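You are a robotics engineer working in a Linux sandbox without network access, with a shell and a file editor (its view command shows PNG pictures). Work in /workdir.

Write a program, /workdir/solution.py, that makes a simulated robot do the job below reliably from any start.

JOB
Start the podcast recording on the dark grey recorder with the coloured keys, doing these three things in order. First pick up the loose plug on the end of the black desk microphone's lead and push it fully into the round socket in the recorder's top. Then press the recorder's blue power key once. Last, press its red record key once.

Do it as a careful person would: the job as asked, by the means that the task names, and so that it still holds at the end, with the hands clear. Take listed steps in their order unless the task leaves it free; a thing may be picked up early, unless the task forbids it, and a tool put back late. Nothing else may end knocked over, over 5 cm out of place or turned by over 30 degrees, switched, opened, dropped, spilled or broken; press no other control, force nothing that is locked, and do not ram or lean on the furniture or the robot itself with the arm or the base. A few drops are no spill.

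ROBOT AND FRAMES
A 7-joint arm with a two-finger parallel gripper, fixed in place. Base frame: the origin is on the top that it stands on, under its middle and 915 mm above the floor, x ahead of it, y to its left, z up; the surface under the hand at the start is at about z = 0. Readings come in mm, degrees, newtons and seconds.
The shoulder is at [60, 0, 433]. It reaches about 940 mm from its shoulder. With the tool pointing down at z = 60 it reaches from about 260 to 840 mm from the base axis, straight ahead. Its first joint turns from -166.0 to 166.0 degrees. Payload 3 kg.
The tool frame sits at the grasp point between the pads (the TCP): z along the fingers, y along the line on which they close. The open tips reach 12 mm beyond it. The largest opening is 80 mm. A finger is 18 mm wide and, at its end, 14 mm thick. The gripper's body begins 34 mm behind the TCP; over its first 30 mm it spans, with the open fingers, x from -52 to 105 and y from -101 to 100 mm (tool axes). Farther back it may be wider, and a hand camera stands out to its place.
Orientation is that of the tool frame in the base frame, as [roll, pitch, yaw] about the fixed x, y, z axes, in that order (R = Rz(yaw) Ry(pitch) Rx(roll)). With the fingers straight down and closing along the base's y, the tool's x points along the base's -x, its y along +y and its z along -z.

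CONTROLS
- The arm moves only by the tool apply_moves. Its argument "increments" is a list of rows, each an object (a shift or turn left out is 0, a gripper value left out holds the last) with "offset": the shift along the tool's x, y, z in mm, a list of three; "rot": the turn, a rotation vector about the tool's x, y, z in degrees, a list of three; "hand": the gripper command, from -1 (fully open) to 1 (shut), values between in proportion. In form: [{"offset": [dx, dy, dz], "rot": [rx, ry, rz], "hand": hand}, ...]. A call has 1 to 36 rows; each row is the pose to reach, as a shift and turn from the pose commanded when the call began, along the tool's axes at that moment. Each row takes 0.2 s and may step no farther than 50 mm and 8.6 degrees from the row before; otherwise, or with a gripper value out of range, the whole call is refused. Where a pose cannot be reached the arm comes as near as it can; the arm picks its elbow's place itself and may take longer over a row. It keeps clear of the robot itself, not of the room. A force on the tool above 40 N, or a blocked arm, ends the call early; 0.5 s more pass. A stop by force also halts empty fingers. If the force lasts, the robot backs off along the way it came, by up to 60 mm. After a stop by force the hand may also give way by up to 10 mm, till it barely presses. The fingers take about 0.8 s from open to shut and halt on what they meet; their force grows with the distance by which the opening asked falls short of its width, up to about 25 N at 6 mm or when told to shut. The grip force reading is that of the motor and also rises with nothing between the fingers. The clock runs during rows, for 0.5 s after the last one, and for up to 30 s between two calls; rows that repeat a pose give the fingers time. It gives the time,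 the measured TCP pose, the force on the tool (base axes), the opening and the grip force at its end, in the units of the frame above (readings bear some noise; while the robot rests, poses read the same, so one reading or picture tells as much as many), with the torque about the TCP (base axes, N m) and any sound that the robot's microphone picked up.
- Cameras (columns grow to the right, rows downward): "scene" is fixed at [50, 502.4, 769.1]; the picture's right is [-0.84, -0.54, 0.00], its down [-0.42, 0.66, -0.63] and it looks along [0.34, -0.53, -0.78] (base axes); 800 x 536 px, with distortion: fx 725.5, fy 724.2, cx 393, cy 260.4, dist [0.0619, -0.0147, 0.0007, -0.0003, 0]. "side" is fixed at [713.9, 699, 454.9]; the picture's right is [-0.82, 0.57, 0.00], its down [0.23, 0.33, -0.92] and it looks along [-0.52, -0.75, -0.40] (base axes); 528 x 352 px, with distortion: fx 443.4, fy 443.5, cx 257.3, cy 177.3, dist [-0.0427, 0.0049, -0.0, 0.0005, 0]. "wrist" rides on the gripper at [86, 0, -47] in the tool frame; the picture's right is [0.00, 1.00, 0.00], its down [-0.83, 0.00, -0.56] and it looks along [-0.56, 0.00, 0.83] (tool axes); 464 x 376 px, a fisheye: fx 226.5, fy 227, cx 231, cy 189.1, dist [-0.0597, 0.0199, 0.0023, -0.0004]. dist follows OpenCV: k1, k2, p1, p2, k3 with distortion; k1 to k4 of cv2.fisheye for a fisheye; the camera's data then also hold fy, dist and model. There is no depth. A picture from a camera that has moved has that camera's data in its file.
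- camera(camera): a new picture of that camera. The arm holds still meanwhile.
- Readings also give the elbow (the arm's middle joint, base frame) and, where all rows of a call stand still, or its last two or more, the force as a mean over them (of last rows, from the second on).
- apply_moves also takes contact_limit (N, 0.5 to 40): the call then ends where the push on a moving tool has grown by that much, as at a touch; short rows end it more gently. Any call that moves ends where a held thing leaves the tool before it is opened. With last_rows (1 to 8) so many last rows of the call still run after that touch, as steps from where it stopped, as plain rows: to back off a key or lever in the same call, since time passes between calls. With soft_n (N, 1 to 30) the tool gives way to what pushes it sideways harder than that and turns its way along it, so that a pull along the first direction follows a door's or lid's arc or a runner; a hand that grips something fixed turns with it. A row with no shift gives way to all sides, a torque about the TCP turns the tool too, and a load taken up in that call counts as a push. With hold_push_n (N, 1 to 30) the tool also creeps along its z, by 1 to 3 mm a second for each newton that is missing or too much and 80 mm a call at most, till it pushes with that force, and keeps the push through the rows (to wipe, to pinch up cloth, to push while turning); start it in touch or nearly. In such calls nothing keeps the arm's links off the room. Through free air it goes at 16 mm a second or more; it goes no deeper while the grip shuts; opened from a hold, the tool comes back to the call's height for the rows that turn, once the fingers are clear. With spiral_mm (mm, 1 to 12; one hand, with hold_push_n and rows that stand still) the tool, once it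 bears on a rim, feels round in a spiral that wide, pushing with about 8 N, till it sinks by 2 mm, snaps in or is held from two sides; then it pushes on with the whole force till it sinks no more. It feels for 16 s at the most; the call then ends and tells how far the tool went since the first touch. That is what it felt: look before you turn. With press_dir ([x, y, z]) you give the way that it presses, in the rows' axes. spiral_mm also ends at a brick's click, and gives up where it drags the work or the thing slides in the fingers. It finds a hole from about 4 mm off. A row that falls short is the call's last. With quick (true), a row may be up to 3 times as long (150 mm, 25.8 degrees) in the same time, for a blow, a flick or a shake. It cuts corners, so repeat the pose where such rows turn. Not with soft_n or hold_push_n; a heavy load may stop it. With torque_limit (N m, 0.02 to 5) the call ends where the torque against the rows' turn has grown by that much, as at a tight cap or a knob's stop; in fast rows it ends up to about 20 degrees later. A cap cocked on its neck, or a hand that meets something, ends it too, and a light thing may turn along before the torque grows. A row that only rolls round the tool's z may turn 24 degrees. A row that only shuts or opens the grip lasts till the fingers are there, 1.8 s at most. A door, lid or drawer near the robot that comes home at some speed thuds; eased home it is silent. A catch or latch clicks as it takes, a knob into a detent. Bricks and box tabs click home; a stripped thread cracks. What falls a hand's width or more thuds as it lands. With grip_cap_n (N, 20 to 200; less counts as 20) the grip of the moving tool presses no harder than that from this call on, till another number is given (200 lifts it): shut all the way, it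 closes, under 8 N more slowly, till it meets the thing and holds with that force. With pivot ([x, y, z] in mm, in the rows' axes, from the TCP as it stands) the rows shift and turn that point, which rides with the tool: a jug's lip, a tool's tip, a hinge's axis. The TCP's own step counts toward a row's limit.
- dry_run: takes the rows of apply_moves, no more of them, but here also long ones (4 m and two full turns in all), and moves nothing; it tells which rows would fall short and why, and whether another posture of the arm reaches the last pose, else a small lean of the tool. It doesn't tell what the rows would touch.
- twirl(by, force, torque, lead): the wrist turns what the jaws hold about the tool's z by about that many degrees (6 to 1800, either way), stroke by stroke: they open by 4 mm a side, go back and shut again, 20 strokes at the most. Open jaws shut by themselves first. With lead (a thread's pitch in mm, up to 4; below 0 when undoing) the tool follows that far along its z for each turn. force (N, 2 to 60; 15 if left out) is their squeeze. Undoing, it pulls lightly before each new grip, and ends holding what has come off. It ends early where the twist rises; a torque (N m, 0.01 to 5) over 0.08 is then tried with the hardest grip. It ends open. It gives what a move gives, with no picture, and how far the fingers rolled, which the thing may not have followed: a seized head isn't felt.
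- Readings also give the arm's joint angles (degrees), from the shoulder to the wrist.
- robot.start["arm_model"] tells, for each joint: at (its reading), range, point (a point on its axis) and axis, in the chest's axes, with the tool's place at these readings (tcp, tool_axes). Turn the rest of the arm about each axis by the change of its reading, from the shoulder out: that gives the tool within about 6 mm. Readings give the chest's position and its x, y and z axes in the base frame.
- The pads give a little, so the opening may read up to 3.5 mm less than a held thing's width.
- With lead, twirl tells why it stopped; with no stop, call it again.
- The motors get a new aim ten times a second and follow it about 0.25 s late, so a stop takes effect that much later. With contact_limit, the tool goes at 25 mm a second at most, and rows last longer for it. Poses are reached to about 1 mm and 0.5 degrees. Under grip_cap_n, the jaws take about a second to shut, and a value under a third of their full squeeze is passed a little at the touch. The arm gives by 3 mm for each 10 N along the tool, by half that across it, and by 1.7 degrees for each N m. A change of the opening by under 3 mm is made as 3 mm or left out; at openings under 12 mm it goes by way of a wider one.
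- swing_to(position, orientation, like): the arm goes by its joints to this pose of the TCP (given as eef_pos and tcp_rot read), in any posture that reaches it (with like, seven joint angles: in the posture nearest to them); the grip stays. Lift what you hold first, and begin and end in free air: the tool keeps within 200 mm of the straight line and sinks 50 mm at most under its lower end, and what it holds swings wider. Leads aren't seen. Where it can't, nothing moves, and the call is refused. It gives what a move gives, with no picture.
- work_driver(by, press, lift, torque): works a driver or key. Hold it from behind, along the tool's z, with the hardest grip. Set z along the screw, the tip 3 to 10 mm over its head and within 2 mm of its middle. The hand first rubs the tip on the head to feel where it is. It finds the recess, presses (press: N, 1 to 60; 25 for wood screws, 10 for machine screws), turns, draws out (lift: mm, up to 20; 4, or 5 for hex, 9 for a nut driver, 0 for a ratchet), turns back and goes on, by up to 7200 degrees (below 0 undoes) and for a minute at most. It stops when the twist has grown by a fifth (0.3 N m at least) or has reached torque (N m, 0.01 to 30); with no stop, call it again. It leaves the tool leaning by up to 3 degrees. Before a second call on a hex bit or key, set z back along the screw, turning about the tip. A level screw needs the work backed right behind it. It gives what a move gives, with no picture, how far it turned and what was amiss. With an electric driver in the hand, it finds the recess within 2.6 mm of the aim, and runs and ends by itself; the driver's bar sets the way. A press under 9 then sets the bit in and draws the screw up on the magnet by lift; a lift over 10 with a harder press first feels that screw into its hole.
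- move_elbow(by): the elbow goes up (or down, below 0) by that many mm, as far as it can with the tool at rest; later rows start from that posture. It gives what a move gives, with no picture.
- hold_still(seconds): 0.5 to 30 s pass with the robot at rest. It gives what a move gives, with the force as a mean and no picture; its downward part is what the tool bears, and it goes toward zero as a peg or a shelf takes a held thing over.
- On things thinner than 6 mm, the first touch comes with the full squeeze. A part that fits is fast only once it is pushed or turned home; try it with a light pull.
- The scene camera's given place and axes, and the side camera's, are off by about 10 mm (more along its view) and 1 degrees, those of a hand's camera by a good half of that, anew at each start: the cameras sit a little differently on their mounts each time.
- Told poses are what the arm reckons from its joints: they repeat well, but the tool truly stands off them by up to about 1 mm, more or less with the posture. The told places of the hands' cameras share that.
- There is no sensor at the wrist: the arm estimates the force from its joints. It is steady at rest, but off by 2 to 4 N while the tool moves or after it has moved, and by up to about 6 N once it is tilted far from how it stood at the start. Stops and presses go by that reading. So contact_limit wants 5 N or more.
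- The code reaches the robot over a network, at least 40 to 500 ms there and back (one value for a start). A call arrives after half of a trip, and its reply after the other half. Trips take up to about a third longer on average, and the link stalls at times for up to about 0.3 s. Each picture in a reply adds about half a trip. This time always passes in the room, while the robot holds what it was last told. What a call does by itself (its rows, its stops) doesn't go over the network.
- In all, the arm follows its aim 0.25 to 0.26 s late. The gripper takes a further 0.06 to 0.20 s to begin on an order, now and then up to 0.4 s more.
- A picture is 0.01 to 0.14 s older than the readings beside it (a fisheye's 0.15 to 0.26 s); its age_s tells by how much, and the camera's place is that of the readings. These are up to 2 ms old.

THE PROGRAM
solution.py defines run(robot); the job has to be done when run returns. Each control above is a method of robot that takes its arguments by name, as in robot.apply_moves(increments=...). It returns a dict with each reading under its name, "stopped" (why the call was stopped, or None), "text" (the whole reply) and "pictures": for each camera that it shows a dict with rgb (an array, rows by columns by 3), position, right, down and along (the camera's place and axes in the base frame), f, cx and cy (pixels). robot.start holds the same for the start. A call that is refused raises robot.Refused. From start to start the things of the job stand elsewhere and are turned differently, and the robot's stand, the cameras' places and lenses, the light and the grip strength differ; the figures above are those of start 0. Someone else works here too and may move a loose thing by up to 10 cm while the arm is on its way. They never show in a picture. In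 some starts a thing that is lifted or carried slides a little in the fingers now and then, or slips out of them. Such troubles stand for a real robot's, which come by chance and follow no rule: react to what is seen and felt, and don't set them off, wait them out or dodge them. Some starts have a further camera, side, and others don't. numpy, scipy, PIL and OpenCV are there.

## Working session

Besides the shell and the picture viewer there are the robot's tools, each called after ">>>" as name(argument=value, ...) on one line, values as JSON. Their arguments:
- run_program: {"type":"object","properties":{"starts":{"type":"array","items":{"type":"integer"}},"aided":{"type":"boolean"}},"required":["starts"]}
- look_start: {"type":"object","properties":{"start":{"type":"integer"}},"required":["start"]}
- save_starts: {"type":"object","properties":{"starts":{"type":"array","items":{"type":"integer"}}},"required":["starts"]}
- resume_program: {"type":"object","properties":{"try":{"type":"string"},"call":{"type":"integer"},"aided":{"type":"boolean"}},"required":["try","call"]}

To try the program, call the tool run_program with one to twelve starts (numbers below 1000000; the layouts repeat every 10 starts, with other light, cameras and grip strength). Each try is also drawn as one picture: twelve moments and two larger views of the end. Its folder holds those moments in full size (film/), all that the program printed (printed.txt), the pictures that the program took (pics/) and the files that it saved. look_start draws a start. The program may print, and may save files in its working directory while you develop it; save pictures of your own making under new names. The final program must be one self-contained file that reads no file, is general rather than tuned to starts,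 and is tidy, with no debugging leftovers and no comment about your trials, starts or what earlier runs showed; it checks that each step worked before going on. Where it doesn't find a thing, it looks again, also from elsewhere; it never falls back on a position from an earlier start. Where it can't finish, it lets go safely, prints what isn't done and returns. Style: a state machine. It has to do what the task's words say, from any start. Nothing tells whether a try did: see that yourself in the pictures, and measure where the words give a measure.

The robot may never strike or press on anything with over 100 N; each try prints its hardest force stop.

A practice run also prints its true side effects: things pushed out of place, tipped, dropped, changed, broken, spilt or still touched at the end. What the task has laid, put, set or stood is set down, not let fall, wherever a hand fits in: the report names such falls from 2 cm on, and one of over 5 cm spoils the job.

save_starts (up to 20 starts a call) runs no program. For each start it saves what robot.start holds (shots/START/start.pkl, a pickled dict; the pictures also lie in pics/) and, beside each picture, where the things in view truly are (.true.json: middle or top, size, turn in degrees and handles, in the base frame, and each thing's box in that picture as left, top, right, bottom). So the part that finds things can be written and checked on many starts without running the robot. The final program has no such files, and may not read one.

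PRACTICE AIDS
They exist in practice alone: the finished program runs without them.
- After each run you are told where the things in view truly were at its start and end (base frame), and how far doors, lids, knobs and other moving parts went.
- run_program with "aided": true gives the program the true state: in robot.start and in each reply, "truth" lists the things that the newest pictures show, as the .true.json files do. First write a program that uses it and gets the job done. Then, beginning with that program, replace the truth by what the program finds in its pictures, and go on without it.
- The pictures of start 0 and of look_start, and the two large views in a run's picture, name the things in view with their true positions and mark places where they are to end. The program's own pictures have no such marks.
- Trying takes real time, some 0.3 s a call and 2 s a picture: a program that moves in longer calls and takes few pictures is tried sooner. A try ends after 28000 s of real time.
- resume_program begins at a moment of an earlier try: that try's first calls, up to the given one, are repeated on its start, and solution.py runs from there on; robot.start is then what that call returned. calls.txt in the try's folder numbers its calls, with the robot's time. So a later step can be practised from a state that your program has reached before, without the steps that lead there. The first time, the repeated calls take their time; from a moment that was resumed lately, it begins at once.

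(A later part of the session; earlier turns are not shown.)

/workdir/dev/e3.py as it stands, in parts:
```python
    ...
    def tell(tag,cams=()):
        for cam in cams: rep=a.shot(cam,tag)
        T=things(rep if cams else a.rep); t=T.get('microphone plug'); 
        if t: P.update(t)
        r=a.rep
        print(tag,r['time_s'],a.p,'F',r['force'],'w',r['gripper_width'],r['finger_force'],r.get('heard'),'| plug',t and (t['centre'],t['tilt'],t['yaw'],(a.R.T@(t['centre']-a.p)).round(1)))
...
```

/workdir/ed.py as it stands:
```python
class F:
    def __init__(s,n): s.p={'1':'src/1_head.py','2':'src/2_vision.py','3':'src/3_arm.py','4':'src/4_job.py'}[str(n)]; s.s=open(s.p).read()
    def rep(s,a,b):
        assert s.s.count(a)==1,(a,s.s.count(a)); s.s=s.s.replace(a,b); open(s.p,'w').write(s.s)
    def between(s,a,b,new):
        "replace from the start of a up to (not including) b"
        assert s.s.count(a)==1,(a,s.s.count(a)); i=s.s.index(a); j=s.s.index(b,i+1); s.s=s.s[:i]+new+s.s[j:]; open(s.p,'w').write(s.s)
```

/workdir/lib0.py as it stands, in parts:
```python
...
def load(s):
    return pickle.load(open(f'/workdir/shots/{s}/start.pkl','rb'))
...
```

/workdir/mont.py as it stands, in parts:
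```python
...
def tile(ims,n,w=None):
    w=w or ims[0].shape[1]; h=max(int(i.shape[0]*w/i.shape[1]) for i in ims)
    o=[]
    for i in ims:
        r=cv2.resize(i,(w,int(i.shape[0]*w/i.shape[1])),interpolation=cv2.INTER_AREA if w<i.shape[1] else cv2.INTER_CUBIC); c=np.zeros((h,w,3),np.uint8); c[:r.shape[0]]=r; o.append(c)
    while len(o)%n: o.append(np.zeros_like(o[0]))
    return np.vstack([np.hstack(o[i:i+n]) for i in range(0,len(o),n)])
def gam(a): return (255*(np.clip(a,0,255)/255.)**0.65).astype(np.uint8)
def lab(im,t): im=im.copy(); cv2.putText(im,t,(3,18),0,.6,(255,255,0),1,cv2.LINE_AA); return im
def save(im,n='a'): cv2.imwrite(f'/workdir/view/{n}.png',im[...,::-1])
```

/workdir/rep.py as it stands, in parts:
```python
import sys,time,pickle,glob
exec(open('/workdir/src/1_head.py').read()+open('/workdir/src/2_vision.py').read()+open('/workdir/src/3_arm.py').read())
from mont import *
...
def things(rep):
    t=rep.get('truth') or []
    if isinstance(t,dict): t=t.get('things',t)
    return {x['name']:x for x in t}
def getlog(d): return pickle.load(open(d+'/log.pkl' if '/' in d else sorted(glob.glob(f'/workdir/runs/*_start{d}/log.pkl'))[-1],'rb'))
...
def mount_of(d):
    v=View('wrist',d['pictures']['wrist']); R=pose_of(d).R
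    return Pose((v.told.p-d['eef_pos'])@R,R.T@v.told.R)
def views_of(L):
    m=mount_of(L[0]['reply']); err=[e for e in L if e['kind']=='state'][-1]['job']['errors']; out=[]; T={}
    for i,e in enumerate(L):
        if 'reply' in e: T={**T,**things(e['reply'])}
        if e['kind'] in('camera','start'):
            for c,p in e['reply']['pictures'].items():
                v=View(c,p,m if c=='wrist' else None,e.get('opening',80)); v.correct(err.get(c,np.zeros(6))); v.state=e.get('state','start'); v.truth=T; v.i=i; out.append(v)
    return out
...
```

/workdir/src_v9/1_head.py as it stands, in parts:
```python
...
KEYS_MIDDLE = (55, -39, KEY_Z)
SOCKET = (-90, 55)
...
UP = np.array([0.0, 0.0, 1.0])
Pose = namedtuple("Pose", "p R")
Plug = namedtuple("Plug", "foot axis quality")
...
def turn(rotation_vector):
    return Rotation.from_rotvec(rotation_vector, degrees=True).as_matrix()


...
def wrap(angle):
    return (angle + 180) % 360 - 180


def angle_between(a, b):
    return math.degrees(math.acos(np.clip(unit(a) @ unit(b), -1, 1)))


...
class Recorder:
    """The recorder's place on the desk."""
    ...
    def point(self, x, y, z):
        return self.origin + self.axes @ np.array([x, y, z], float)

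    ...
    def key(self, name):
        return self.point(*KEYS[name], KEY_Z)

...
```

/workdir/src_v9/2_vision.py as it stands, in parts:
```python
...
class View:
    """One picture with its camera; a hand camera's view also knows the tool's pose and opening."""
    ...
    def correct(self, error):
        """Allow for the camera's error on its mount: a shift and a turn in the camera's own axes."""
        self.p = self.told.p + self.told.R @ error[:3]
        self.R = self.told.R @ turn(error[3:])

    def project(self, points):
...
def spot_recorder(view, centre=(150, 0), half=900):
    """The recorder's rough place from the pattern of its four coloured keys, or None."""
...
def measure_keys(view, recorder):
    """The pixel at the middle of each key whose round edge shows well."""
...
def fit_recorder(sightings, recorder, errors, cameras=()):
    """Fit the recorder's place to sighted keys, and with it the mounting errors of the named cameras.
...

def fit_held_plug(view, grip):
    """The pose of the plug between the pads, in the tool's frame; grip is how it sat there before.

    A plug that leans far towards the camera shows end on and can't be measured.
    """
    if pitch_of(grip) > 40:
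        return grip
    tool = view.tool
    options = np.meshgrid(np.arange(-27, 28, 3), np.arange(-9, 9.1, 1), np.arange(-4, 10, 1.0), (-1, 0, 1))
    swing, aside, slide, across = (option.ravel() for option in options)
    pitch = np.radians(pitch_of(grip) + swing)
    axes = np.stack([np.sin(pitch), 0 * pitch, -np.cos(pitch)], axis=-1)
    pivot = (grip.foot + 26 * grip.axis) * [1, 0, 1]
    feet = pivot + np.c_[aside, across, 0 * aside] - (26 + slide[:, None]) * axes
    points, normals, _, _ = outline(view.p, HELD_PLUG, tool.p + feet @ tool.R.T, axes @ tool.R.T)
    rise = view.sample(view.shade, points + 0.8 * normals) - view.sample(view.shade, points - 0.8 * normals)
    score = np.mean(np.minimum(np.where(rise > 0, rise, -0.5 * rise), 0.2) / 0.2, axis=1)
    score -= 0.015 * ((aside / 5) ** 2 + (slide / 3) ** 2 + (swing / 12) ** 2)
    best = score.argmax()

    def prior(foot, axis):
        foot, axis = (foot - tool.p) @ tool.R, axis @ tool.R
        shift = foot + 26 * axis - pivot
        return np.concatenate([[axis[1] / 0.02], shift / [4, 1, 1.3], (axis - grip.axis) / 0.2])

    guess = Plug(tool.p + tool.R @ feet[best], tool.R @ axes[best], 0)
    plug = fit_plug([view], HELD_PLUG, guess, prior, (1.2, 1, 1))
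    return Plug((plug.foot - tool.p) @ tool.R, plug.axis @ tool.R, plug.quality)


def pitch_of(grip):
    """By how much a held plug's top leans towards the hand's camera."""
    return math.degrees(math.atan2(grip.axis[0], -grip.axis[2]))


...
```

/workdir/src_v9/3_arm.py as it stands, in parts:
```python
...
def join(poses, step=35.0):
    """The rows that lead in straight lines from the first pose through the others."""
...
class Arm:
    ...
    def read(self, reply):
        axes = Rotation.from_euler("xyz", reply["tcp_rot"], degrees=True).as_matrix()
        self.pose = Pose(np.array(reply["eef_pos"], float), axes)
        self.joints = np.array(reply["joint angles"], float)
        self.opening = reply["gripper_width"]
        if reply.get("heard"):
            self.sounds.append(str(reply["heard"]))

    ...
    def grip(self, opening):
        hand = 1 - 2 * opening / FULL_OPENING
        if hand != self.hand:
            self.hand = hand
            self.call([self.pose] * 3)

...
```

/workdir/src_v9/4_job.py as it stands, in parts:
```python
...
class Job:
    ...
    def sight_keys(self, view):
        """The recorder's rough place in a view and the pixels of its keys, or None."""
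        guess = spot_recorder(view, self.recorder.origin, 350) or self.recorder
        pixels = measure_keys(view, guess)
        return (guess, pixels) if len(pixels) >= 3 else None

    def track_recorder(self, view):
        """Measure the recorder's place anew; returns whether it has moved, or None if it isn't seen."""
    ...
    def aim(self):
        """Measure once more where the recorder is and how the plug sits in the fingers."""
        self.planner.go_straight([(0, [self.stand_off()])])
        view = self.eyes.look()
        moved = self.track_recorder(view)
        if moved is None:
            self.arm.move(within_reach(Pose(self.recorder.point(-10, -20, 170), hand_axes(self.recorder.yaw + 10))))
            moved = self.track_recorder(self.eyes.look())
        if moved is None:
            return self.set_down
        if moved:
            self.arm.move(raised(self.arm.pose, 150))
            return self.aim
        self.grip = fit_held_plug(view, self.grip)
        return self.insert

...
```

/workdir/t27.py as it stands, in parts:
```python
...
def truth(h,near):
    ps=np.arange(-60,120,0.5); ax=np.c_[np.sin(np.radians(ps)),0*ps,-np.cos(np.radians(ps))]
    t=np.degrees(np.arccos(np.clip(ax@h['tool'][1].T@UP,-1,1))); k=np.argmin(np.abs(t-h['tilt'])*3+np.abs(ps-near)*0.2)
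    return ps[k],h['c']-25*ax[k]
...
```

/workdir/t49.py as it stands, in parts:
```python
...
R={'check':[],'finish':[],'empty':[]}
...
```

```bash
cd /workdir; ls runs/034_start188/pics | grep wrist.png | tr '\n' ' '; echo; ls runs/034_start182/pics | grep wrist.png | tr '\n' ' '; echo; cat runs/034_start187/pics/048_wrist.json | tr -d ' \n' | cut -c1-600; echo; cat mont.py; cat > t61.py <<'E'
exec(open("rep.py").read().split("if __name__")[0])
ims=[]
for a in sys.argv[1:]:
    s,n=a.split(':'); f=sorted(glob.glob(f'runs/*_start{s}/pics/{n}_wrist.png'))[-1]
    ims.append(lab(gam(cv2.imread(f)[:,:,::-1].copy()),a))
save(tile(ims,4,400))
E
python3 t61.py 187:039 187:048 187:054 187:074 187:096 187:153 187:160 187:165
```

```text
000_wrist.png 004_wrist.png 006_wrist.png 010_wrist.png 012_wrist.png 015_wrist.png 021_wrist.png 026_wrist.png 031_wrist.png 037_wrist.png 046_wrist.png 052_wrist.png 055_wrist.png 064_wrist.png 072_wrist.png 074_wrist.png 078_wrist.png 081_wrist.png 085_wrist.png 096_wrist.png 101_wrist.png 109_wrist.png 114_wrist.png 122_wrist.png 126_wrist.png 
000_wrist.png 003_wrist.png 006_wrist.png 010_wrist.png 013_wrist.png 015_wrist.png 021_wrist.png 026_wrist.png 031_wrist.png 038_wrist.png 047_wrist.png 053_wrist.png 057_wrist.png 061_wrist.png 063_wrist.png 076_wrist.png 081_wrist.png 091_wrist.png 096_wrist.png 104_wrist.png 108_wrist.png 
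{"position":[180.5,135.3,161.9],"right":[-0.0293,0.999,0.0317],"down":[0.9855,0.0236,0.1679],"along":[0.167,0.0361,-0.9853],"f":226.5,"cx":231.0,"cy":189.1,"fy":227.0,"dist":[-0.0597,0.0199,0.0023,-0.0004],"model":"fisheye","age_s":0.228}

import pickle,cv2,numpy as np,sys
def tile(ims,n,w=None):
    w=w or ims[0].shape[1]; h=max(int(i.shape[0]*w/i.shape[1]) for i in ims)
    o=[]
    for i in ims:
        r=cv2.resize(i,(w,int(i.shape[0]*w/i.shape[1])),interpolation=cv2.INTER_AREA if w<i.shape[1] else cv2.INTER_CUBIC); c=np.zeros((h,w,3),np.uint8); c[:r.shape[0]]=r; o.append(c)
    while len(o)%n: o.append(np.zeros_like(o[0]))
    return np.vstack([np.hstack(o[i:i+n]) for i in range(0,len(o),n)])
def gam(a): return (255*(np.clip(a,0,255)/255.)**0.65).astype(np.uint8)
def lab(im,t): im=im.copy(); cv2.putText(im,t,(3,18),0,.6,(255,255,0),1,cv2.LINE_AA); return im
def save(im,n='a'): cv2.imwrite(f'/workdir/view/{n}.png',im[...,::-1])
```

View /workdir/view/a.png

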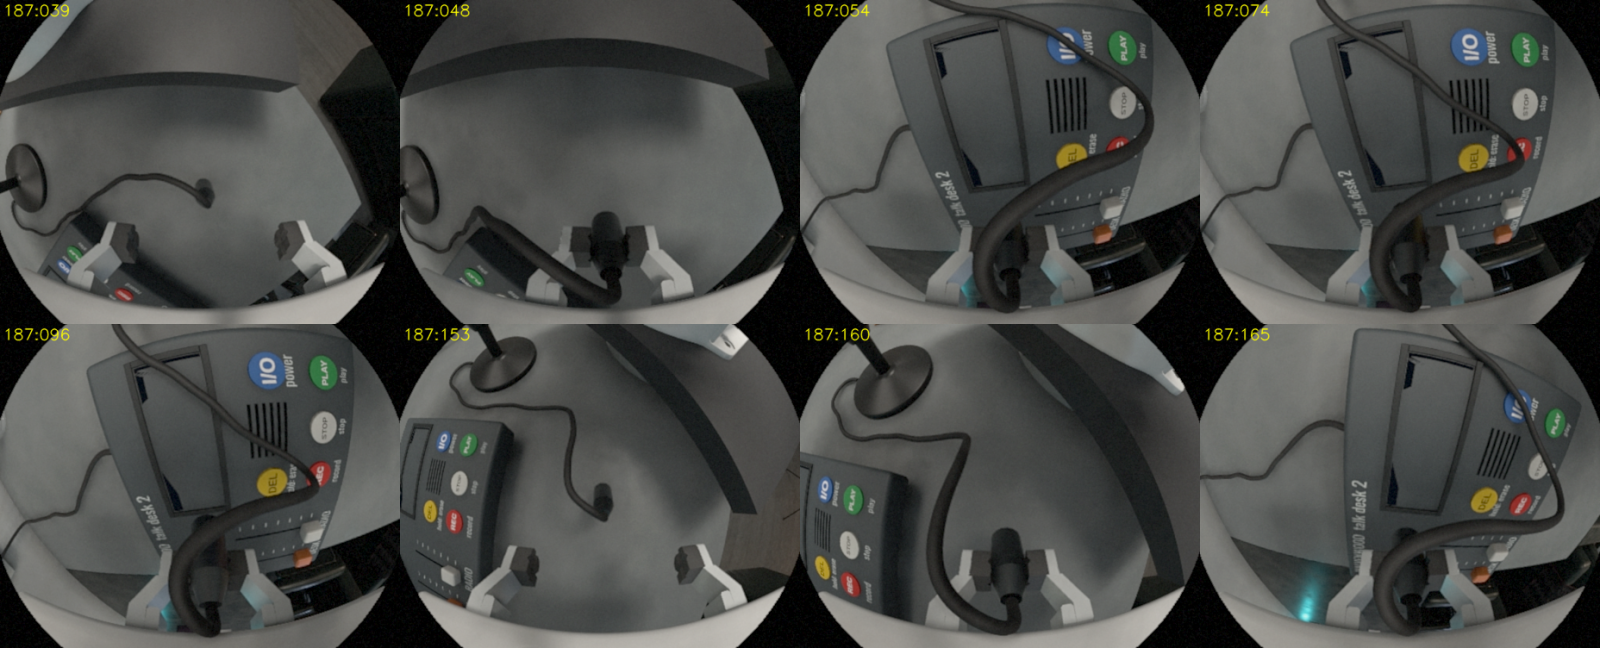

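```bash
cd /workdir; python3 t61.py 188:046 188:052 188:055 188:064 188:072 188:074 188:078 188:081 188:085 182:053 182:057 182:061
```

```text
(no output)
```

View /workdir/view/a.png

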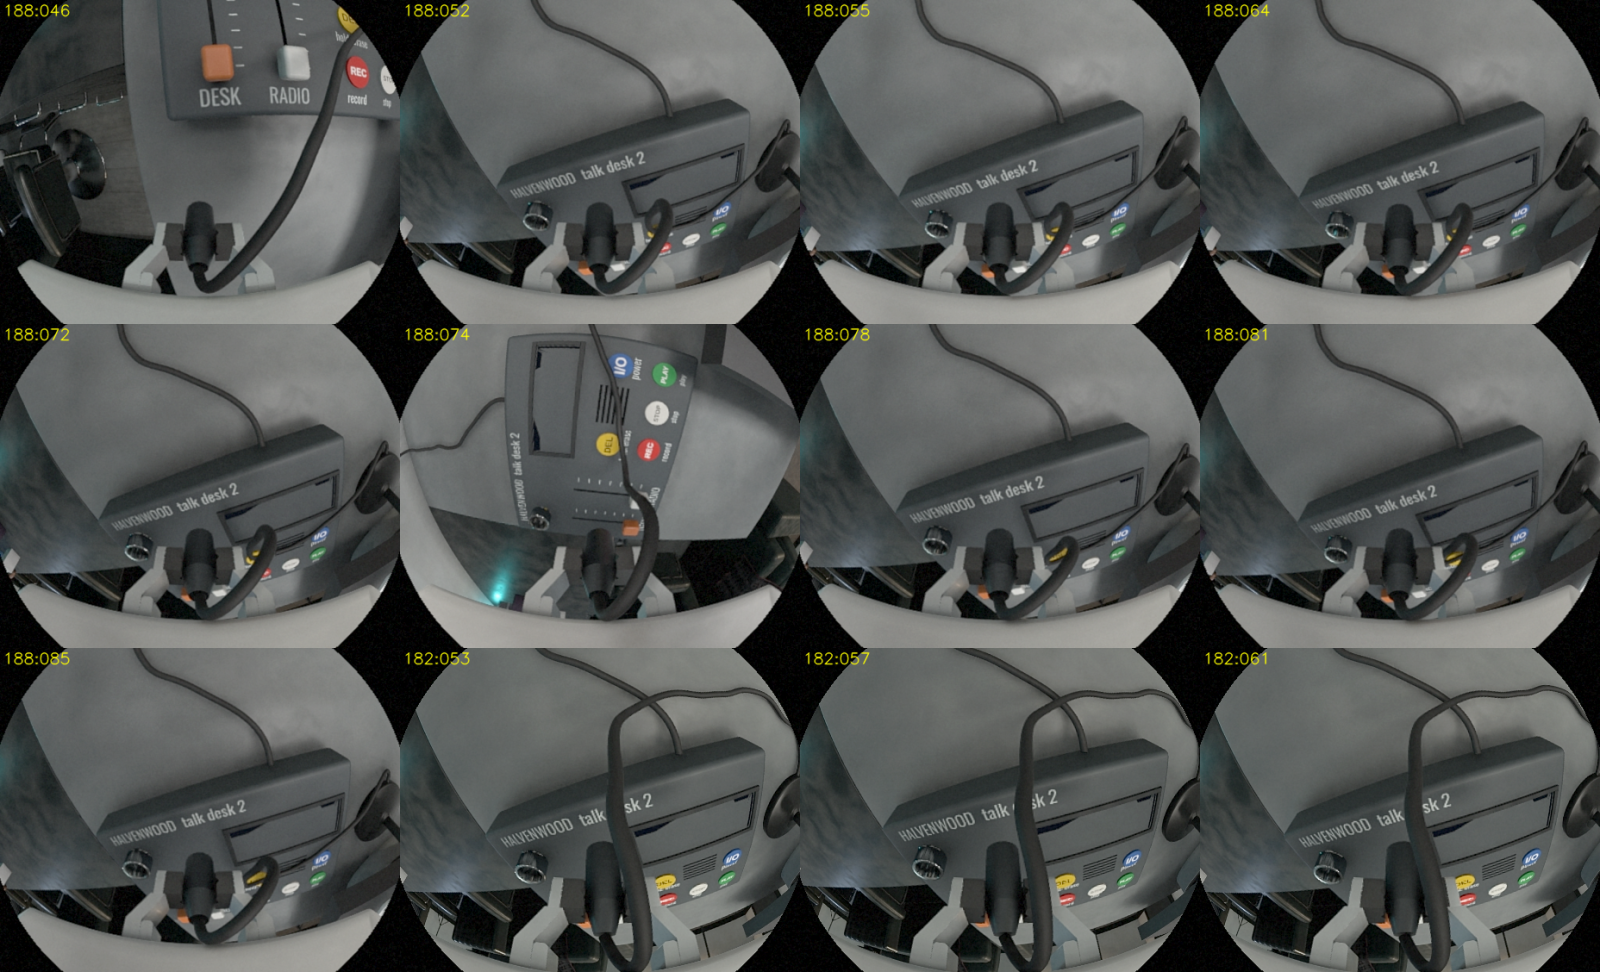

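>>> save_starts(starts=[187,188,182,155])

```text
shots/187: start.pkl, pics/000_scene.true.json, pics/000_wrist.true.json, pics/000_side.true.json
shots/188: start.pkl, pics/000_scene.true.json, pics/000_wrist.true.json, pics/000_side.true.json
shots/182: start.pkl, pics/000_scene.true.json, pics/000_wrist.true.json, pics/000_side.true.json
shots/155: start.pkl, pics/000_scene.true.json, pics/000_wrist.true.json, pics/000_side.true.json
```

```bash
cd /workdir; cat > rp.py <<'E'
# replay the pictures of a plain (unlogged) run
exec(open("rep.py").read().split("if __name__")[0])
import json
def pic(d,n):
    j=json.load(open(f'{d}/pics/{n}_wrist.json')); j['rgb']=cv2.imread(f'{d}/pics/{n}_wrist.png')[:,:,::-1].copy(); return j
def setup(s,held):
    d=sorted(x for x in glob.glob(f'runs/*_start{s}') if len(glob.glob(x+'/pics/*'))>30 and not glob.glob(x+'/log.pkl'))[-1]
    m=mount_of(pickle.load(open(f'shots/{s}/start.pkl','rb')))
    N=[f[-13:-10] for f in sorted(glob.glob(d+'/pics/*_wrist.png'))][1:6]; S=[]; rec=None
    for n in N:
        v=View('wrist',pic(d,n),m,80); rec=spot_recorder(v) or rec; px=measure_keys(v,rec)
        if len(px)>=3: S.append((v,px))
    rec,err,mis=fit_recorder(S,rec,{},['wrist']); V=[]
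    for n in held:
        v=View('wrist',pic(d,n),m,18); v.correct(err['wrist']); v.n=n; V.append(v)
    return rec,err,V
CASES={187:'048 054 074 096',188:'046 052 055 064 072 074 078 081 085',182:'047 053 057 061 063'}
if __name__=='__main__':
  for s,h in CASES.items():
    rec,err,V=setup(s,h.split()); print(s,rec.origin,rec.yaw)
    g=Plug(turn([0,15,0])@[0,0,33]*[-1,1,1],turn([0,-15,0])@[0,0,-1],0)
    for v in V:
        guess=spot_recorder(v,rec.origin,350) or rec; px=measure_keys(v,guess); t=''
        if len(px)>=3:
            r,_,mis=fit_recorder([(v,px)],guess,err); t='dkeys%.1f dsock%.1f dyaw%.1f mis%.1f'%(np.linalg.norm(r.point(*KEYS_MIDDLE)-rec.point(*KEYS_MIDDLE)),np.linalg.norm(r.point(*SOCKET,0)-rec.point(*SOCKET,0)),wrap(r.yaw-rec.yaw),mis)
        g=fit_held_plug(v,g)
        print(' ',v.n,{k[:2]:round(float(np.linalg.norm(p-v.project(rec.key(k)))),1) for k,p in px.items()},t,'| foot',g.foot,'p%.0f q%.2f'%(pitch_of(g),g.quality))
E
python3 rp.py
```

```text
187 [430.8  35.5   0. ] -134.8409347284935
  048 {}  | foot [-15.1  -1.3  30.7] p26 q0.79
  054 {'po': 1.6, 'pl': 1.4, 'er': 1.7, 'st': 1.3} dkeys0.6 dsock0.7 dyaw-0.0 mis0.2 | foot [-24.9   1.6  22.6] p53 q0.50
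  074 {'po': 1.3, 're': 0.7, 'pl': 1.1, 'er': 1.0, 'st': 0.9} dkeys0.3 dsock0.3 dyaw0.1 mis0.1 | foot [-24.9   1.6  22.6] p53 q0.50
  096 {'po': 1.4, 're': 0.9, 'pl': 1.3, 'er': 1.0, 'st': 1.0} dkeys0.5 dsock0.4 dyaw0.1 mis0.1 | foot [-24.9   1.6  22.6] p53 q0.50
188 [230.3 330.6   0. ] -89.63047483870314
  046 {}  | foot [-8.7  0.1 32.9] p14 q0.95
  052 {'po': 3.6, 'pl': 0.6, 'st': 0.6} dkeys3.9 dsock12.7 dyaw-3.0 mis0.9 | foot [-9.4 -0.1 32.7] p14 q0.95
  055 {'po': 2.5, 'pl': 0.6, 'st': 0.7} dkeys2.8 dsock7.9 dyaw-1.7 mis0.6 | foot [-9.4 -0.1 32.7] p14 q0.95
  064 {'po': 4.4, 'pl': 0.6, 'st': 0.6} dkeys4.5 dsock15.7 dyaw-3.7 mis1.1 | foot [-10.1  -0.2  32. ] p14 q1.00
  072 {'po': 4.1, 'pl': 1.4, 'st': 1.3} dkeys4.3 dsock12.0 dyaw-2.6 mis0.7 | foot [-10.3  -0.2  31.6] p14 q1.00
  074 {'po': 1.0, 're': 1.0, 'pl': 1.0, 'er': 0.9, 'st': 1.0} dkeys0.7 dsock0.9 dyaw-0.1 mis0.1 | foot [-11.   -0.5  32.3] p13 q0.83
  078 {'po': 2.2, 'pl': 0.6, 'st': 0.6} dkeys2.7 dsock10.2 dyaw-2.5 mis0.4 | foot [-10.4  -0.2  31.8] p13 q1.00
  081 {'po': 1.6, 'pl': 1.3, 'st': 0.6} dkeys1.4 dsock2.3 dyaw1.1 mis0.2 | foot [-10.2  -0.1  31.6] p14 q1.00
  085 {'po': 0.8, 'pl': 0.7, 'st': 0.8} dkeys0.8 dsock1.5 dyaw-0.2 mis0.0 | foot [-9.8 -0.2 31.2] p14 q1.00
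182 [466.6 141.1   0. ] 224.76602581211066
  047 {'po': 1.2}  | foot [-0.3  0.  32.9] p-6 q1.00
  053 {'po': 0.3, 'st': 0.7}  | foot [-2.5 -0.4 35.2] p-2 q0.82
  057 {'po': 0.9, 'pl': 1.0, 'st': 0.8} dkeys2.0 dsock1.4 dyaw-0.4 mis0.3 | foot [-2.8 -0.2 35.8] p-2 q0.93
  061 {'po': 1.1, 'pl': 0.7, 'st': 0.7} dkeys2.1 dsock2.0 dyaw-0.0 mis0.2 | foot [-3.  -0.3 36. ] p-2 q0.71
  063 {'po': 0.5, 're': 0.4, 'pl': 0.6, 'er': 0.4, 'st': 0.5} dkeys0.4 dsock0.4 dyaw0.0 mis0.1 | foot [-4.1 -0.4 36.9] p1 q0.75
```

```bash
cd /workdir
cat > t62.py <<'E'
exec(open("rep.py").read().split("if __name__")[0])
import os
K=[];H=[]
for d in sorted(glob.glob('runs/0*_start*')):
    if int(d[5:8])<10 or not os.path.exists(d+'/log.pkl'): continue
    L=getlog(d)
    if not any('truth' in e.get('reply',{}) for e in L[:5]): continue
    for v in views_of(L):
        if v.camera!='wrist' or v.state not in('lift','aim','check','press_power','press_record'): continue
        pj=[e for e in L[:v.i] if e['kind']=='state'][-1]['job']; rec=Recorder(*pj['rec'][1:]); v.correct(pj['errors']['wrist'])
        if v.state!='lift':
            guess=spot_recorder(v,rec.origin,350) or rec; px=measure_keys(v,guess)
            if len(px)>=3:
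                r,_,mis=fit_recorder([(v,px)],guess,pj['errors']); t=v.truth['podcast recorder']; tr=Recorder(*t['centre'][:2],t['yaw'])
                mv=np.linalg.norm(r.point(*KEYS_MIDDLE)-rec.point(*KEYS_MIDDLE))>2.5 or abs(wrap(r.yaw-rec.yaw))>1.5
                K.append((d[5:],v.state,len(px),mis,np.linalg.norm(r.point(*SOCKET,0)-tr.point(*SOCKET,0)),mv,np.linalg.norm(rec.point(*SOCKET,0)-tr.point(*SOCKET,0))))
            else: K.append((d[5:],v.state,len(px),0,0,False,0))
        if v.state in('lift','aim') and pj['grip'] and 15<v.opening<22 and 'microphone plug' in things(L[v.i]['reply']):
            g0=Plug(*pj['grip'])
            if pitch_of(g0)>40: continue
            g=fit_held_plug(v,g0); p=v.truth['microphone plug']; c=(np.array(p['centre'])-v.tool.p)@v.tool.R
            e=lambda g:(np.linalg.norm((g.foot+25*g.axis-c)[[0,2]]),abs(angle_between(v.tool.R@g.axis,UP)-p['tilt']))
            H.append((d[5:],v.state,g.quality,*e(g),*e(g0),pitch_of(g)-pitch_of(g0),np.linalg.norm(g.foot-g0.foot),v.i))
pickle.dump((K,H),open('kh.pkl','wb'))
E
python3 t62.py; cat > t63.py <<'E'
import pickle,numpy as np
K,H=pickle.load(open('kh.pkl','rb'))
for st in('aim','other'):
  for n in range(0,6):
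    A=np.array([k[3:] for k in K if k[2]==n and (k[1]=='aim')==(st=='aim')],float)
    if len(A): print(st,n,len(A),'mis50/95/max',np.percentile(A[:,0],[50,95,100]).round(2),'sock',np.percentile(A[:,1],[50,95,100]).round(1),'moved',int(A[:,2].sum()))
print([(k[0].replace('_start',':'),k[1][:3],k[2],round(k[3],2),round(k[4]),round(k[6])) for k in K if k[5]])
A=np.array([h[2:] for h in H],float)
for a,b in((0,.5),(.5,.6),(.6,.7),(.7,.8),(.8,.9),(.9,1.1)):
    B=A[(A[:,0]>=a)&(A[:,0]<b)]
    if len(B): print(a,len(B),'new pos/tilt',np.percentile(B[:,1],[50,100]).round(1),np.percentile(B[:,2],[50,100]).round(),'old',np.percentile(B[:,3],[50,100]).round(1),np.percentile(B[:,4],[50,100]).round(),'dp',np.abs(B[:,5]).max().round())
print([(h[0].replace('_start',':'),h[1][0],*[round(float(x),1) for x in h[2:8]]) for h in H if h[2]<.7 or h[4]>7])
E
python3 t63.py | sed 's/np.float64//g'
```

```text
aim 0 2 mis50/95/max [0. 0. 0.] sock [0. 0. 0.] moved 0
aim 1 3 mis50/95/max [0. 0. 0.] sock [0. 0. 0.] moved 0
aim 2 6 mis50/95/max [0. 0. 0.] sock [0. 0. 0.] moved 0
aim 3 44 mis50/95/max [0.22 0.46 0.98] sock [1.6 3.4 3.5] moved 3
aim 4 21 mis50/95/max [0.2  0.44 0.51] sock [1.  2.  2.2] moved 0
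aim 5 41 mis50/95/max [0.13 0.24 0.33] sock [1.  2.  2.4] moved 0
other 0 1 mis50/95/max [0. 0. 0.] sock [0. 0. 0.] moved 0
other 2 1 mis50/95/max [0. 0. 0.] sock [0. 0. 0.] moved 0
other 3 2 mis50/95/max [0.04 0.05 0.05] sock [0.4 0.6 0.7] moved 0
other 4 23 mis50/95/max [0.1  0.21 0.24] sock [1.  2.  2.2] moved 1
other 5 289 mis50/95/max [0.09 0.19 0.59] sock [1.  2.2 3.7] moved 6
[('014:82', 'aim', 3, (0.35), 3, 0), ('014:82', 'che', 5, (0.09), 1, 3), ('016:105', 'aim', 3, (0.24), 3, 1), ('016:105', 'pre', 4, (0.16), 1, 3), ('017:115', 'che', 5, (0.09), 2, 68), ('017:115', 'pre', 5, (0.25), 3, 2), ('017:115', 'che', 5, (0.13), 3, 3), ('017:117', 'che', 5, (0.08), 1, 55), ('021:120', 'aim', 3, (0.26), 3, 1), ('022:131', 'che', 5, (0.05), 2, 36)]
0 4 new pos/tilt [3.7 8.5] [ 6. 22.] old [3.4 9.1] [4. 7.] dp 21.0
0.5 5 new pos/tilt [3.  6.7] [ 2. 17.] old [ 2.9 10. ] [5. 7.] dp 22.0
0.6 10 new pos/tilt [1.5 3.2] [ 2. 26.] old [1.8 3.1] [2. 9.] dp 29.0
0.7 21 new pos/tilt [1.8 5.2] [ 1. 10.] old [1.1 3. ] [1. 4.] dp 12.0
0.8 68 new pos/tilt [1.8 7.4] [ 1. 20.] old [1.4 7.8] [ 1. 10.] dp 24.0
0.9 84 new pos/tilt [1.2 5.1] [ 1. 10.] old [1.9 8. ] [1. 7.] dp 20.0
[('011:53', 'a', 0.6, 1.9, 3.0, 1.4, 5.1, -2.3), ('012:58', 'a', 0.5, 2.1, 4.3, 2.5, 0.8, -3.5), ('012:63', 'a', 0.4, 2.1, 1.0, 4.3, 7.0, 6.0), ('013:70', 'l', 0.7, 0.4, 0.5, 0.6, 0.4, 0.4), ('013:70', 'a', 0.8, 5.2, 9.3, 0.9, 2.6, 11.9), ('013:71', 'l', 0.7, 1.5, 0.2, 0.7, 0.6, -0.9), ('013:73', 'l', 0.7, 1.1, 4.5, 3.0, 0.9, -4.3), ('013:73', 'l', 0.8, 2.9, 7.9, 2.7, 0.5, -8.6), ('013:73', 'l', 0.8, 2.3, 7.4, 2.2, 0.5, -8.1), ('014:82', 'l', 0.5, 6.7, 16.9, 10.0, 3.6, 22.2), ('015:83', 'l', 0.9, 2.9, 7.0, 0.6, 0.3, -7.9), ('015:83', 'l', 0.9, 3.3, 7.7, 0.4, 0.0, -9.6), ('015:83', 'l', 0.8, 3.9, 8.2, 0.9, 0.1, -8.7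), ('015:87', 'l', 0.9, 4.9, 9.9, 0.4, 0.6, 19.6), ('015:87', 'a', 0.7, 3.0, 25.7, 2.2, 3.7, 29.4), ('017:110', 'a', 0.8, 7.4, 18.6, 2.0, 5.1, 23.8), ('017:110', 'a', 0.8, 3.3, 9.5, 1.8, 5.2, 14.8), ('017:117', 'a', 0.7, 0.7, 1.3, 2.2, 7.4, 6.1), ('017:117', 'a', 0.5, 1.1, 2.1, 2.0, 6.7, 8.8), ('021:120', 'a', 0.6, 0.9, 0.6, 1.8, 5.2, 4.7), ('021:122', 'a', 0.5, 4.9, 1.2, 4.1, 7.0, 9.2), ('022:137', 'l', 0.6, 0.4, 1.9, 1.1, 0.2, -3.0), ('022:137', 'a', 0.5, 8.5, 7.1, 0.8, 6.8, 13.9), ('022:137', 'a', 0.0, 5.3, 21.7, 9.1, 0.7, 21.0), ('023:137', 'a', 0.7, 1.6, 0.1, 3.1, 8.6, 8.5), ('024:146', 'a', 0.8, 7.2, 19.9, 6.8, 8.9, -10.9), ('033:162', 'a', 0.7, 1.6, 9.8, 0.6, 0.1, -9.7), ('033:165', 'a', 0.6, 3.2, 9.1, 1.3, 0.0, -9.1), ('033:167', 'a', 0.5, 3.0, 6.6, 2.9, 0.6, -7.1), ('033:174', 'a', 0.7, 2.1, 0.4, 2.8, 6.7, 7.1)]
```

```bash
cd /workdir; cat > mkchain.py <<'E'
exec(open("rep.py").read().split("if __name__")[0])
import os
C=[]
for d in sorted(glob.glob('runs/0*_start*')):
    if int(d[5:8])<10 or not os.path.exists(d+'/log.pkl'): continue
    L=getlog(d)
    if not any('truth' in e.get('reply',{}) for e in L[:5]): continue
    m=mount_of(L[0]['reply']); cur=None; job=None
    for i,e in enumerate(L):
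        if e['kind']=='state':
            job=e['job']
            if e['name']=='grasp':
                cur=None
                if e['next']=='lift' and pitch_of(Plug(*job['grip']))<=40: cur=dict(name=d[5:].replace('_start',':'),g0=job['grip'],V=[]); C.append(cur)
            if e['name'] in('recover','set_down'): cur=None
        elif cur and e['kind']=='camera' and e['state'] in('lift','aim') and 15<e['opening']<22 and 'microphone plug' in things(e['reply']):
            pc=e['reply']['pictures']['wrist']; v=View('wrist',pc,m,e['opening'])
            if e['state']=='aim' and v.tool.p[2]>140: continue
            cur['V'].append((e['state'],pc,tuple(m),job['errors']['wrist'],things(e['reply'])['microphone plug']))
C=[c for c in C if any(v[0]=='aim' for v in c['V'])]; pickle.dump(C,open('chain.pkl','wb')); print(len(C),sum(len(c['V']) for c in C))
E
python3 mkchain.py; cat > t64.py <<'E'
exec(open("rep.py").read().split("if __name__")[0])
import inspect,re
from multiprocessing import Pool
C=pickle.load(open('chain.pkl','rb')); S=open('src/2_vision.py').read(); S=S[S.index('def fit_held_plug'):S.index('def pitch_of')]
def ev(a):
    rng,sw,sg,q,lift=a; ns=dict(globals())
    exec(S.replace('np.arange(-27, 28, 3)',f'np.arange(-{rng}, {rng}+1, 3)').replace('swing / 12',f'swing / {sw}').replace('grip.axis) / 0.2',f'grip.axis) / {sg}'),ns); R=[]
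    for c in C:
        g=Plug(*c['g0'])
        for st,pc,m,err,p in c['V']:
            v=View('wrist',pc,Pose(*m),18); v.correct(err)
            if st=='aim' or lift:
                n=ns['fit_held_plug'](v,g)
                if n.quality>=q: g=n
            if st=='aim':
                cc=(np.array(p['centre'])-v.tool.p)@v.tool.R; P=np.radians(np.arange(-60,70,.25)); A=np.c_[np.sin(P),0*P,-np.cos(P)]
                cost=np.abs(np.degrees(np.arccos(np.clip((A@v.tool.R.T)[:,2],-1,1)))-p['tilt'])+0.3*np.abs(((cc+8*A)-(Plug(*c['g0']).foot+33*Plug(*c['g0']).axis))[:,0])
                t=A[cost.argmin()]; f=cc-25*t; e=v.tool.R@np.zeros(3); d=g.foot-f; d=d-g.axis*(d@g.axis)
                R.append((np.hypot(d[0],d[2]),angle_between(t,g.axis)))
    R=np.array(R); return a,len(R),'foot',np.percentile(R[:,0],[50,90,100]),(R[:,0]>4).sum(),'ang',np.percentile(R[:,1],[50,90,100]),(R[:,1]>6).sum(),(R[:,1]>10).sum()
if __name__=='__main__':
    with Pool(2) as p:
        for r in p.imap(ev,eval(sys.argv[1])): print(*r)
E
OMP_NUM_THREADS=1 python3 t64.py "[(27,12,.2,0,1),(27,12,.2,2,1),(27,12,.2,.6,1),(12,8,.2,.6,1),(12,6,.1,.6,1),(12,6,.06,.6,1),(9,5,.04,.6,1),(12,6,.1,0,1),(12,6,.1,.6,0),(12,6,.06,.6,0)]"
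```

```text
72 157
(27, 12, 0.2, 0, 1) 85 foot [ 1.2 12.9 23.3] 19 ang [ 1.2 24.6 58. ] 25 19
(27, 12, 0.2, 2, 1) 85 foot [ 1.7 11.3 15.9] 22 ang [ 1.4 14.5 33.1] 20 12
(27, 12, 0.2, 0.6, 1) 85 foot [ 1.2 12.9 23.3] 19 ang [ 1.2 24.6 58. ] 26 20
(12, 8, 0.2, 0.6, 1) 85 foot [ 1.2 10.  16.4] 16 ang [ 1.2 20.5 37.6] 23 17
(12, 6, 0.1, 0.6, 1) 85 foot [ 1.1 10.  16.4] 15 ang [ 1.2 17.9 37.6] 23 17
(12, 6, 0.06, 0.6, 1) 85 foot [ 1.1  9.1 16.4] 13 ang [ 1.2 18.  35.3] 22 15
(9, 5, 0.04, 0.6, 1) 85 foot [ 1.   7.8 16.4] 14 ang [ 1.1 18.1 35.2] 20 14
(12, 6, 0.1, 0, 1) 85 foot [ 1.1 10.  16.4] 15 ang [ 1.2 17.8 37.6] 20 15
(12, 6, 0.1, 0.6, 0) 85 foot [ 1.2  6.8 16.3] 15 ang [ 1.1 18.2 35.3] 19 14
(12, 6, 0.06, 0.6, 0) 85 foot [ 1.1  8.8 16.3] 15 ang [ 1.1 18.  35.3] 19 14
```

```bash
cd /workdir; cat > t65.py <<'E'
exec(open("rep.py").read().split("if __name__")[0])
C=pickle.load(open('chain.pkl','rb'))
for c in C:
    g=g0=Plug(*c['g0']); o=[]; bad=False
    for st,pc,m,err,p in c['V']:
        v=View('wrist',pc,Pose(*m),18); v.correct(err); g=fit_held_plug(v,g)
        cc=(np.array(p['centre'])-v.tool.p)@v.tool.R; up=UP@v.tool.R; pv=math.degrees(math.atan2(up[0],-up[2]))
        e=(g.foot+25*g.axis-cc); s=[pv-p['tilt'],pv+p['tilt']]
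        bad|= st=='aim' and (min(abs(pitch_of(g)-x) for x in s)>6 or abs(e[0])>4)
        o.append('%s p%.0f q%.2f (%.0f|%.0f) c%.0f,%.0f e%.0f,%.0f'%(st[0],pitch_of(g),g.quality,*s,cc[0],cc[2],e[0],e[2]))
    if bad: print(c['name'],'p%.0f'%pitch_of(g0),'; '.join(o))
E
python3 t65.py
```

```text
012:60 p15 l p12 q0.82 (13|17) c-1,8 e-3,1; a p11 q0.81 (-18|18) c-2,12 e-1,-2
013:70 p35 l p36 q0.70 (7|45) c-4,6 e0,0; a p47 q0.75 (-38|38) c-5,5 e5,1
015:87 p35 l p55 q0.93 (9|51) c-4,7 e-5,-2; a p55 q0.93 (-37|37) c-3,6 e-6,-1; a p55 q0.93 (-32|32) c-3,6 e-6,-1; a p55 q0.93 (-23|23) c-1,6 e-8,-0
015:87 p15 l p15 q0.88 (15|49) c-2,9 e-0,-0; a p21 q0.77 (-15|15) c-2,9 e1,1; a p50 q0.65 (-24|24) c-2,8 e-3,1; a p50 q0.65 (-8|8) c2,7 e-6,2
017:110 p15 l p9 q0.87 (14|14) c-2,8 e-3,1; a p33 q0.83 (-15|15) c-3,8 e-7,0; a p24 q0.89 (-15|15) c-3,8 e-3,1
022:137 p25 l p22 q0.65 (23|27) c-5,7 e-0,0; a p36 q0.45 (-29|29) c-5,7 e8,1; a p57 q0.00 (-35|35) c-5,6 e5,2
024:146 p35 l p25 q0.80 (-27|47) c-5,15 e1,-6; a p14 q0.95 (-34|34) c-5,15 e-3,-7
033:162 p-5 l p-3 q0.96 (-5|-3) c-6,8 e-1,0; a p-13 q0.71 (-3|3) c-7,9 e-1,-1
```

```bash
cd /workdir; python3 - <<'E'
s=open('t64.py').read()
i=s.index("cost=np.abs"); j=s.index("\n",i)
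s=s[:i]+"cost=np.abs(np.degrees(np.arccos(np.clip((A@v.tool.R.T)[:,2],-1,1)))-p['tilt'])+0.1*np.abs(np.degrees(P)-pitch_of(Plug(*c['g0'])))"+s[j:]
open('t64.py','w').write(s)
E
OMP_NUM_THREADS=1 python3 t64.py "[(27,12,.2,0,1),(27,12,.2,2,1),(27,12,.2,.6,1),(12,8,.2,.6,1),(12,6,.1,.6,1),(12,6,.06,.6,1),(9,5,.04,.6,1),(6,4,.04,.6,1),(9,5,.04,0,1),(9,5,.04,.7,1),(9,5,.04,.6,0),(12,6,.06,.6,0)]"
```

```text
(27, 12, 0.2, 0, 1) 85 foot [ 0.7  4.  18.9] 9 ang [ 1.   9.6 42. ] 13 8
(27, 12, 0.2, 2, 1) 85 foot [1.5 5.5 8.1] 13 ang [ 1.2  6.  12.1] 9 4
(27, 12, 0.2, 0.6, 1) 85 foot [ 0.8  4.  18.9] 9 ang [ 1.   9.6 42. ] 14 8
(12, 8, 0.2, 0.6, 1) 85 foot [0.8 3.1 9.9] 6 ang [ 1.   6.9 21.6] 11 5
(12, 6, 0.1, 0.6, 1) 85 foot [0.8 2.6 9.9] 5 ang [ 1.   6.6 21.7] 11 5
(12, 6, 0.06, 0.6, 1) 85 foot [0.8 2.6 7.6] 3 ang [ 1.   5.8 13.5] 9 2
(9, 5, 0.04, 0.6, 1) 85 foot [0.8 2.4 7.8] 3 ang [ 1.1  4.3 13.9] 7 2
(6, 4, 0.04, 0.6, 1) 85 foot [0.7 2.5 6.7] 3 ang [ 1.   4.7 13.9] 7 1
(9, 5, 0.04, 0, 1) 85 foot [ 0.8  2.4 11. ] 3 ang [ 1.   3.5 13.4] 5 1
(9, 5, 0.04, 0.7, 1) 85 foot [0.8 2.5 7.8] 4 ang [ 1.1  4.3 10.3] 7 2
(9, 5, 0.04, 0.6, 0) 85 foot [0.9 2.9 7. ] 4 ang [ 0.8  4.3 13.4] 6 2
(12, 6, 0.06, 0.6, 0) 85 foot [0.9 3.  6.9] 5 ang [ 0.9  5.2 13.5] 7 2
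```

```bash
cd /workdir; python3 - <<'E'
from ed import F
f=F(2)
f.rep('np.arange(-27, 28, 3)','np.arange(-9, 10, 3)')
f.rep('(swing / 12) ** 2','(swing / 5) ** 2')
f.rep('(axis - grip.axis) / 0.2])','(axis - grip.axis) / 0.04])')
f.rep('''    A plug that leans far towards the camera shows end on and can't be measured.
''','''    That pose is kept if the plug can't be measured: if it shows end on, or if its lead hides too much of it.
''')
f.rep('''    return Plug((plug.foot - tool.p) @ tool.R, plug.axis @ tool.R, plug.quality)
''','''    return Plug((plug.foot - tool.p) @ tool.R, plug.axis @ tool.R, plug.quality) if plug.quality > 0.55 else grip
''')
f=F(4)
f.between('    def track_recorder(','    def locate_microphone','''    def track_recorder(self, view):
        """Measure the recorder's place anew; returns whether it has moved, or None if the view can't tell."""
        sighting = self.sight_keys(view)
        if sighting is None:
            return None
        guess, pixels = sighting
        recorder, _, misfit = fit_recorder([(view, pixels)], guess, self.eyes.errors)
        if (np.linalg.norm(recorder.point(*KEYS_MIDDLE) - self.recorder.point(*KEYS_MIDDLE)) < 2.5
                and abs(wrap(recorder.yaw - self.recorder.yaw)) < 1.5):
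            return False
        if len(pixels) < 4 or misfit > 0.7:
            return None
        self.planner.recorder = recorder
        return True

''')
E
cat > t66.py <<'E'
exec(open("rp.py").read().split("if __name__=='__main__':\n  for")[0])
for s,h,p0 in((187,'048 054 074 096',25),(187,'048 054 074 096',15),(187,'160 165',15),(188,'046 052 055 064',15),(182,'047 053 057 061',-5)):
    rec,err,V=setup(s,h.split()); a=np.array([np.sin(np.radians(p0)),0,-np.cos(np.radians(p0))]); g=Plug(-33*a,a,0); o=[]
    for v in V:
        n=fit_held_plug(v,g); o.append('kept' if n is g else '%s p%.0f q%.2f'%(n.foot,pitch_of(n),n.quality)); g=n
    print(s,p0,' | '.join(o))
E
python3 t66.py; python3 - <<'E'
import json,numpy as np
for n in('048','054','074','096','160','165'):
    j=json.load(open(f'/workdir/runs/034_start187/pics/{n}_wrist.json')); print(n,j['position'],j['along'])
E
```

```text
187 25 [-15.   -1.3  30.6] p26 q0.76 | [-12.8  -0.9  31. ] p22 q0.56 | [-15.3   0.9  29.9] p24 q0.67 | [-15.1   1.5  29.2] p25 q0.67
187 15 [-13.8  -1.3  30.8] p12 q0.83 | kept | [-4.9 -0.9 31.7] p11 q0.69 | [ 5.6 -0.7 30.2] p3 q0.74
187 15 [-9.2 -1.4 32.9] p16 q0.96 | [-9.9 -1.  33.7] p16 q0.61
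188 15 [-8.6  0.1 32.8] p14 q0.95 | [-9.3 -0.1 32.6] p14 q0.95 | [-9.3 -0.1 32.6] p14 q0.90 | [-10.1  -0.2  31.9] p14 q1.00
182 -5 [-0.3  0.  32.9] p-6 q1.00 | [-3.1 -0.5 36.1] p-3 q0.82 | [-3.  -0.3 36.1] p-3 q0.93 | [-3.2 -0.3 36.3] p-3 q0.71
048 [180.5, 135.3, 161.9] [0.167, 0.0361, -0.9853]
054 [377.2, -43.4, 157.8] [0.4576, 0.3187, -0.8301]
074 [377.8, -44.5, 158.4] [0.4602, 0.318, -0.829]
096 [376.9, -43.9, 157.5] [0.4603, 0.3201, -0.828]
160 [222.0, 78.4, 172.7] [-0.0896, -0.0238, -0.9957]
165 [403.2, -72.1, 158.1] [0.3396, 0.4422, -0.8301]
```

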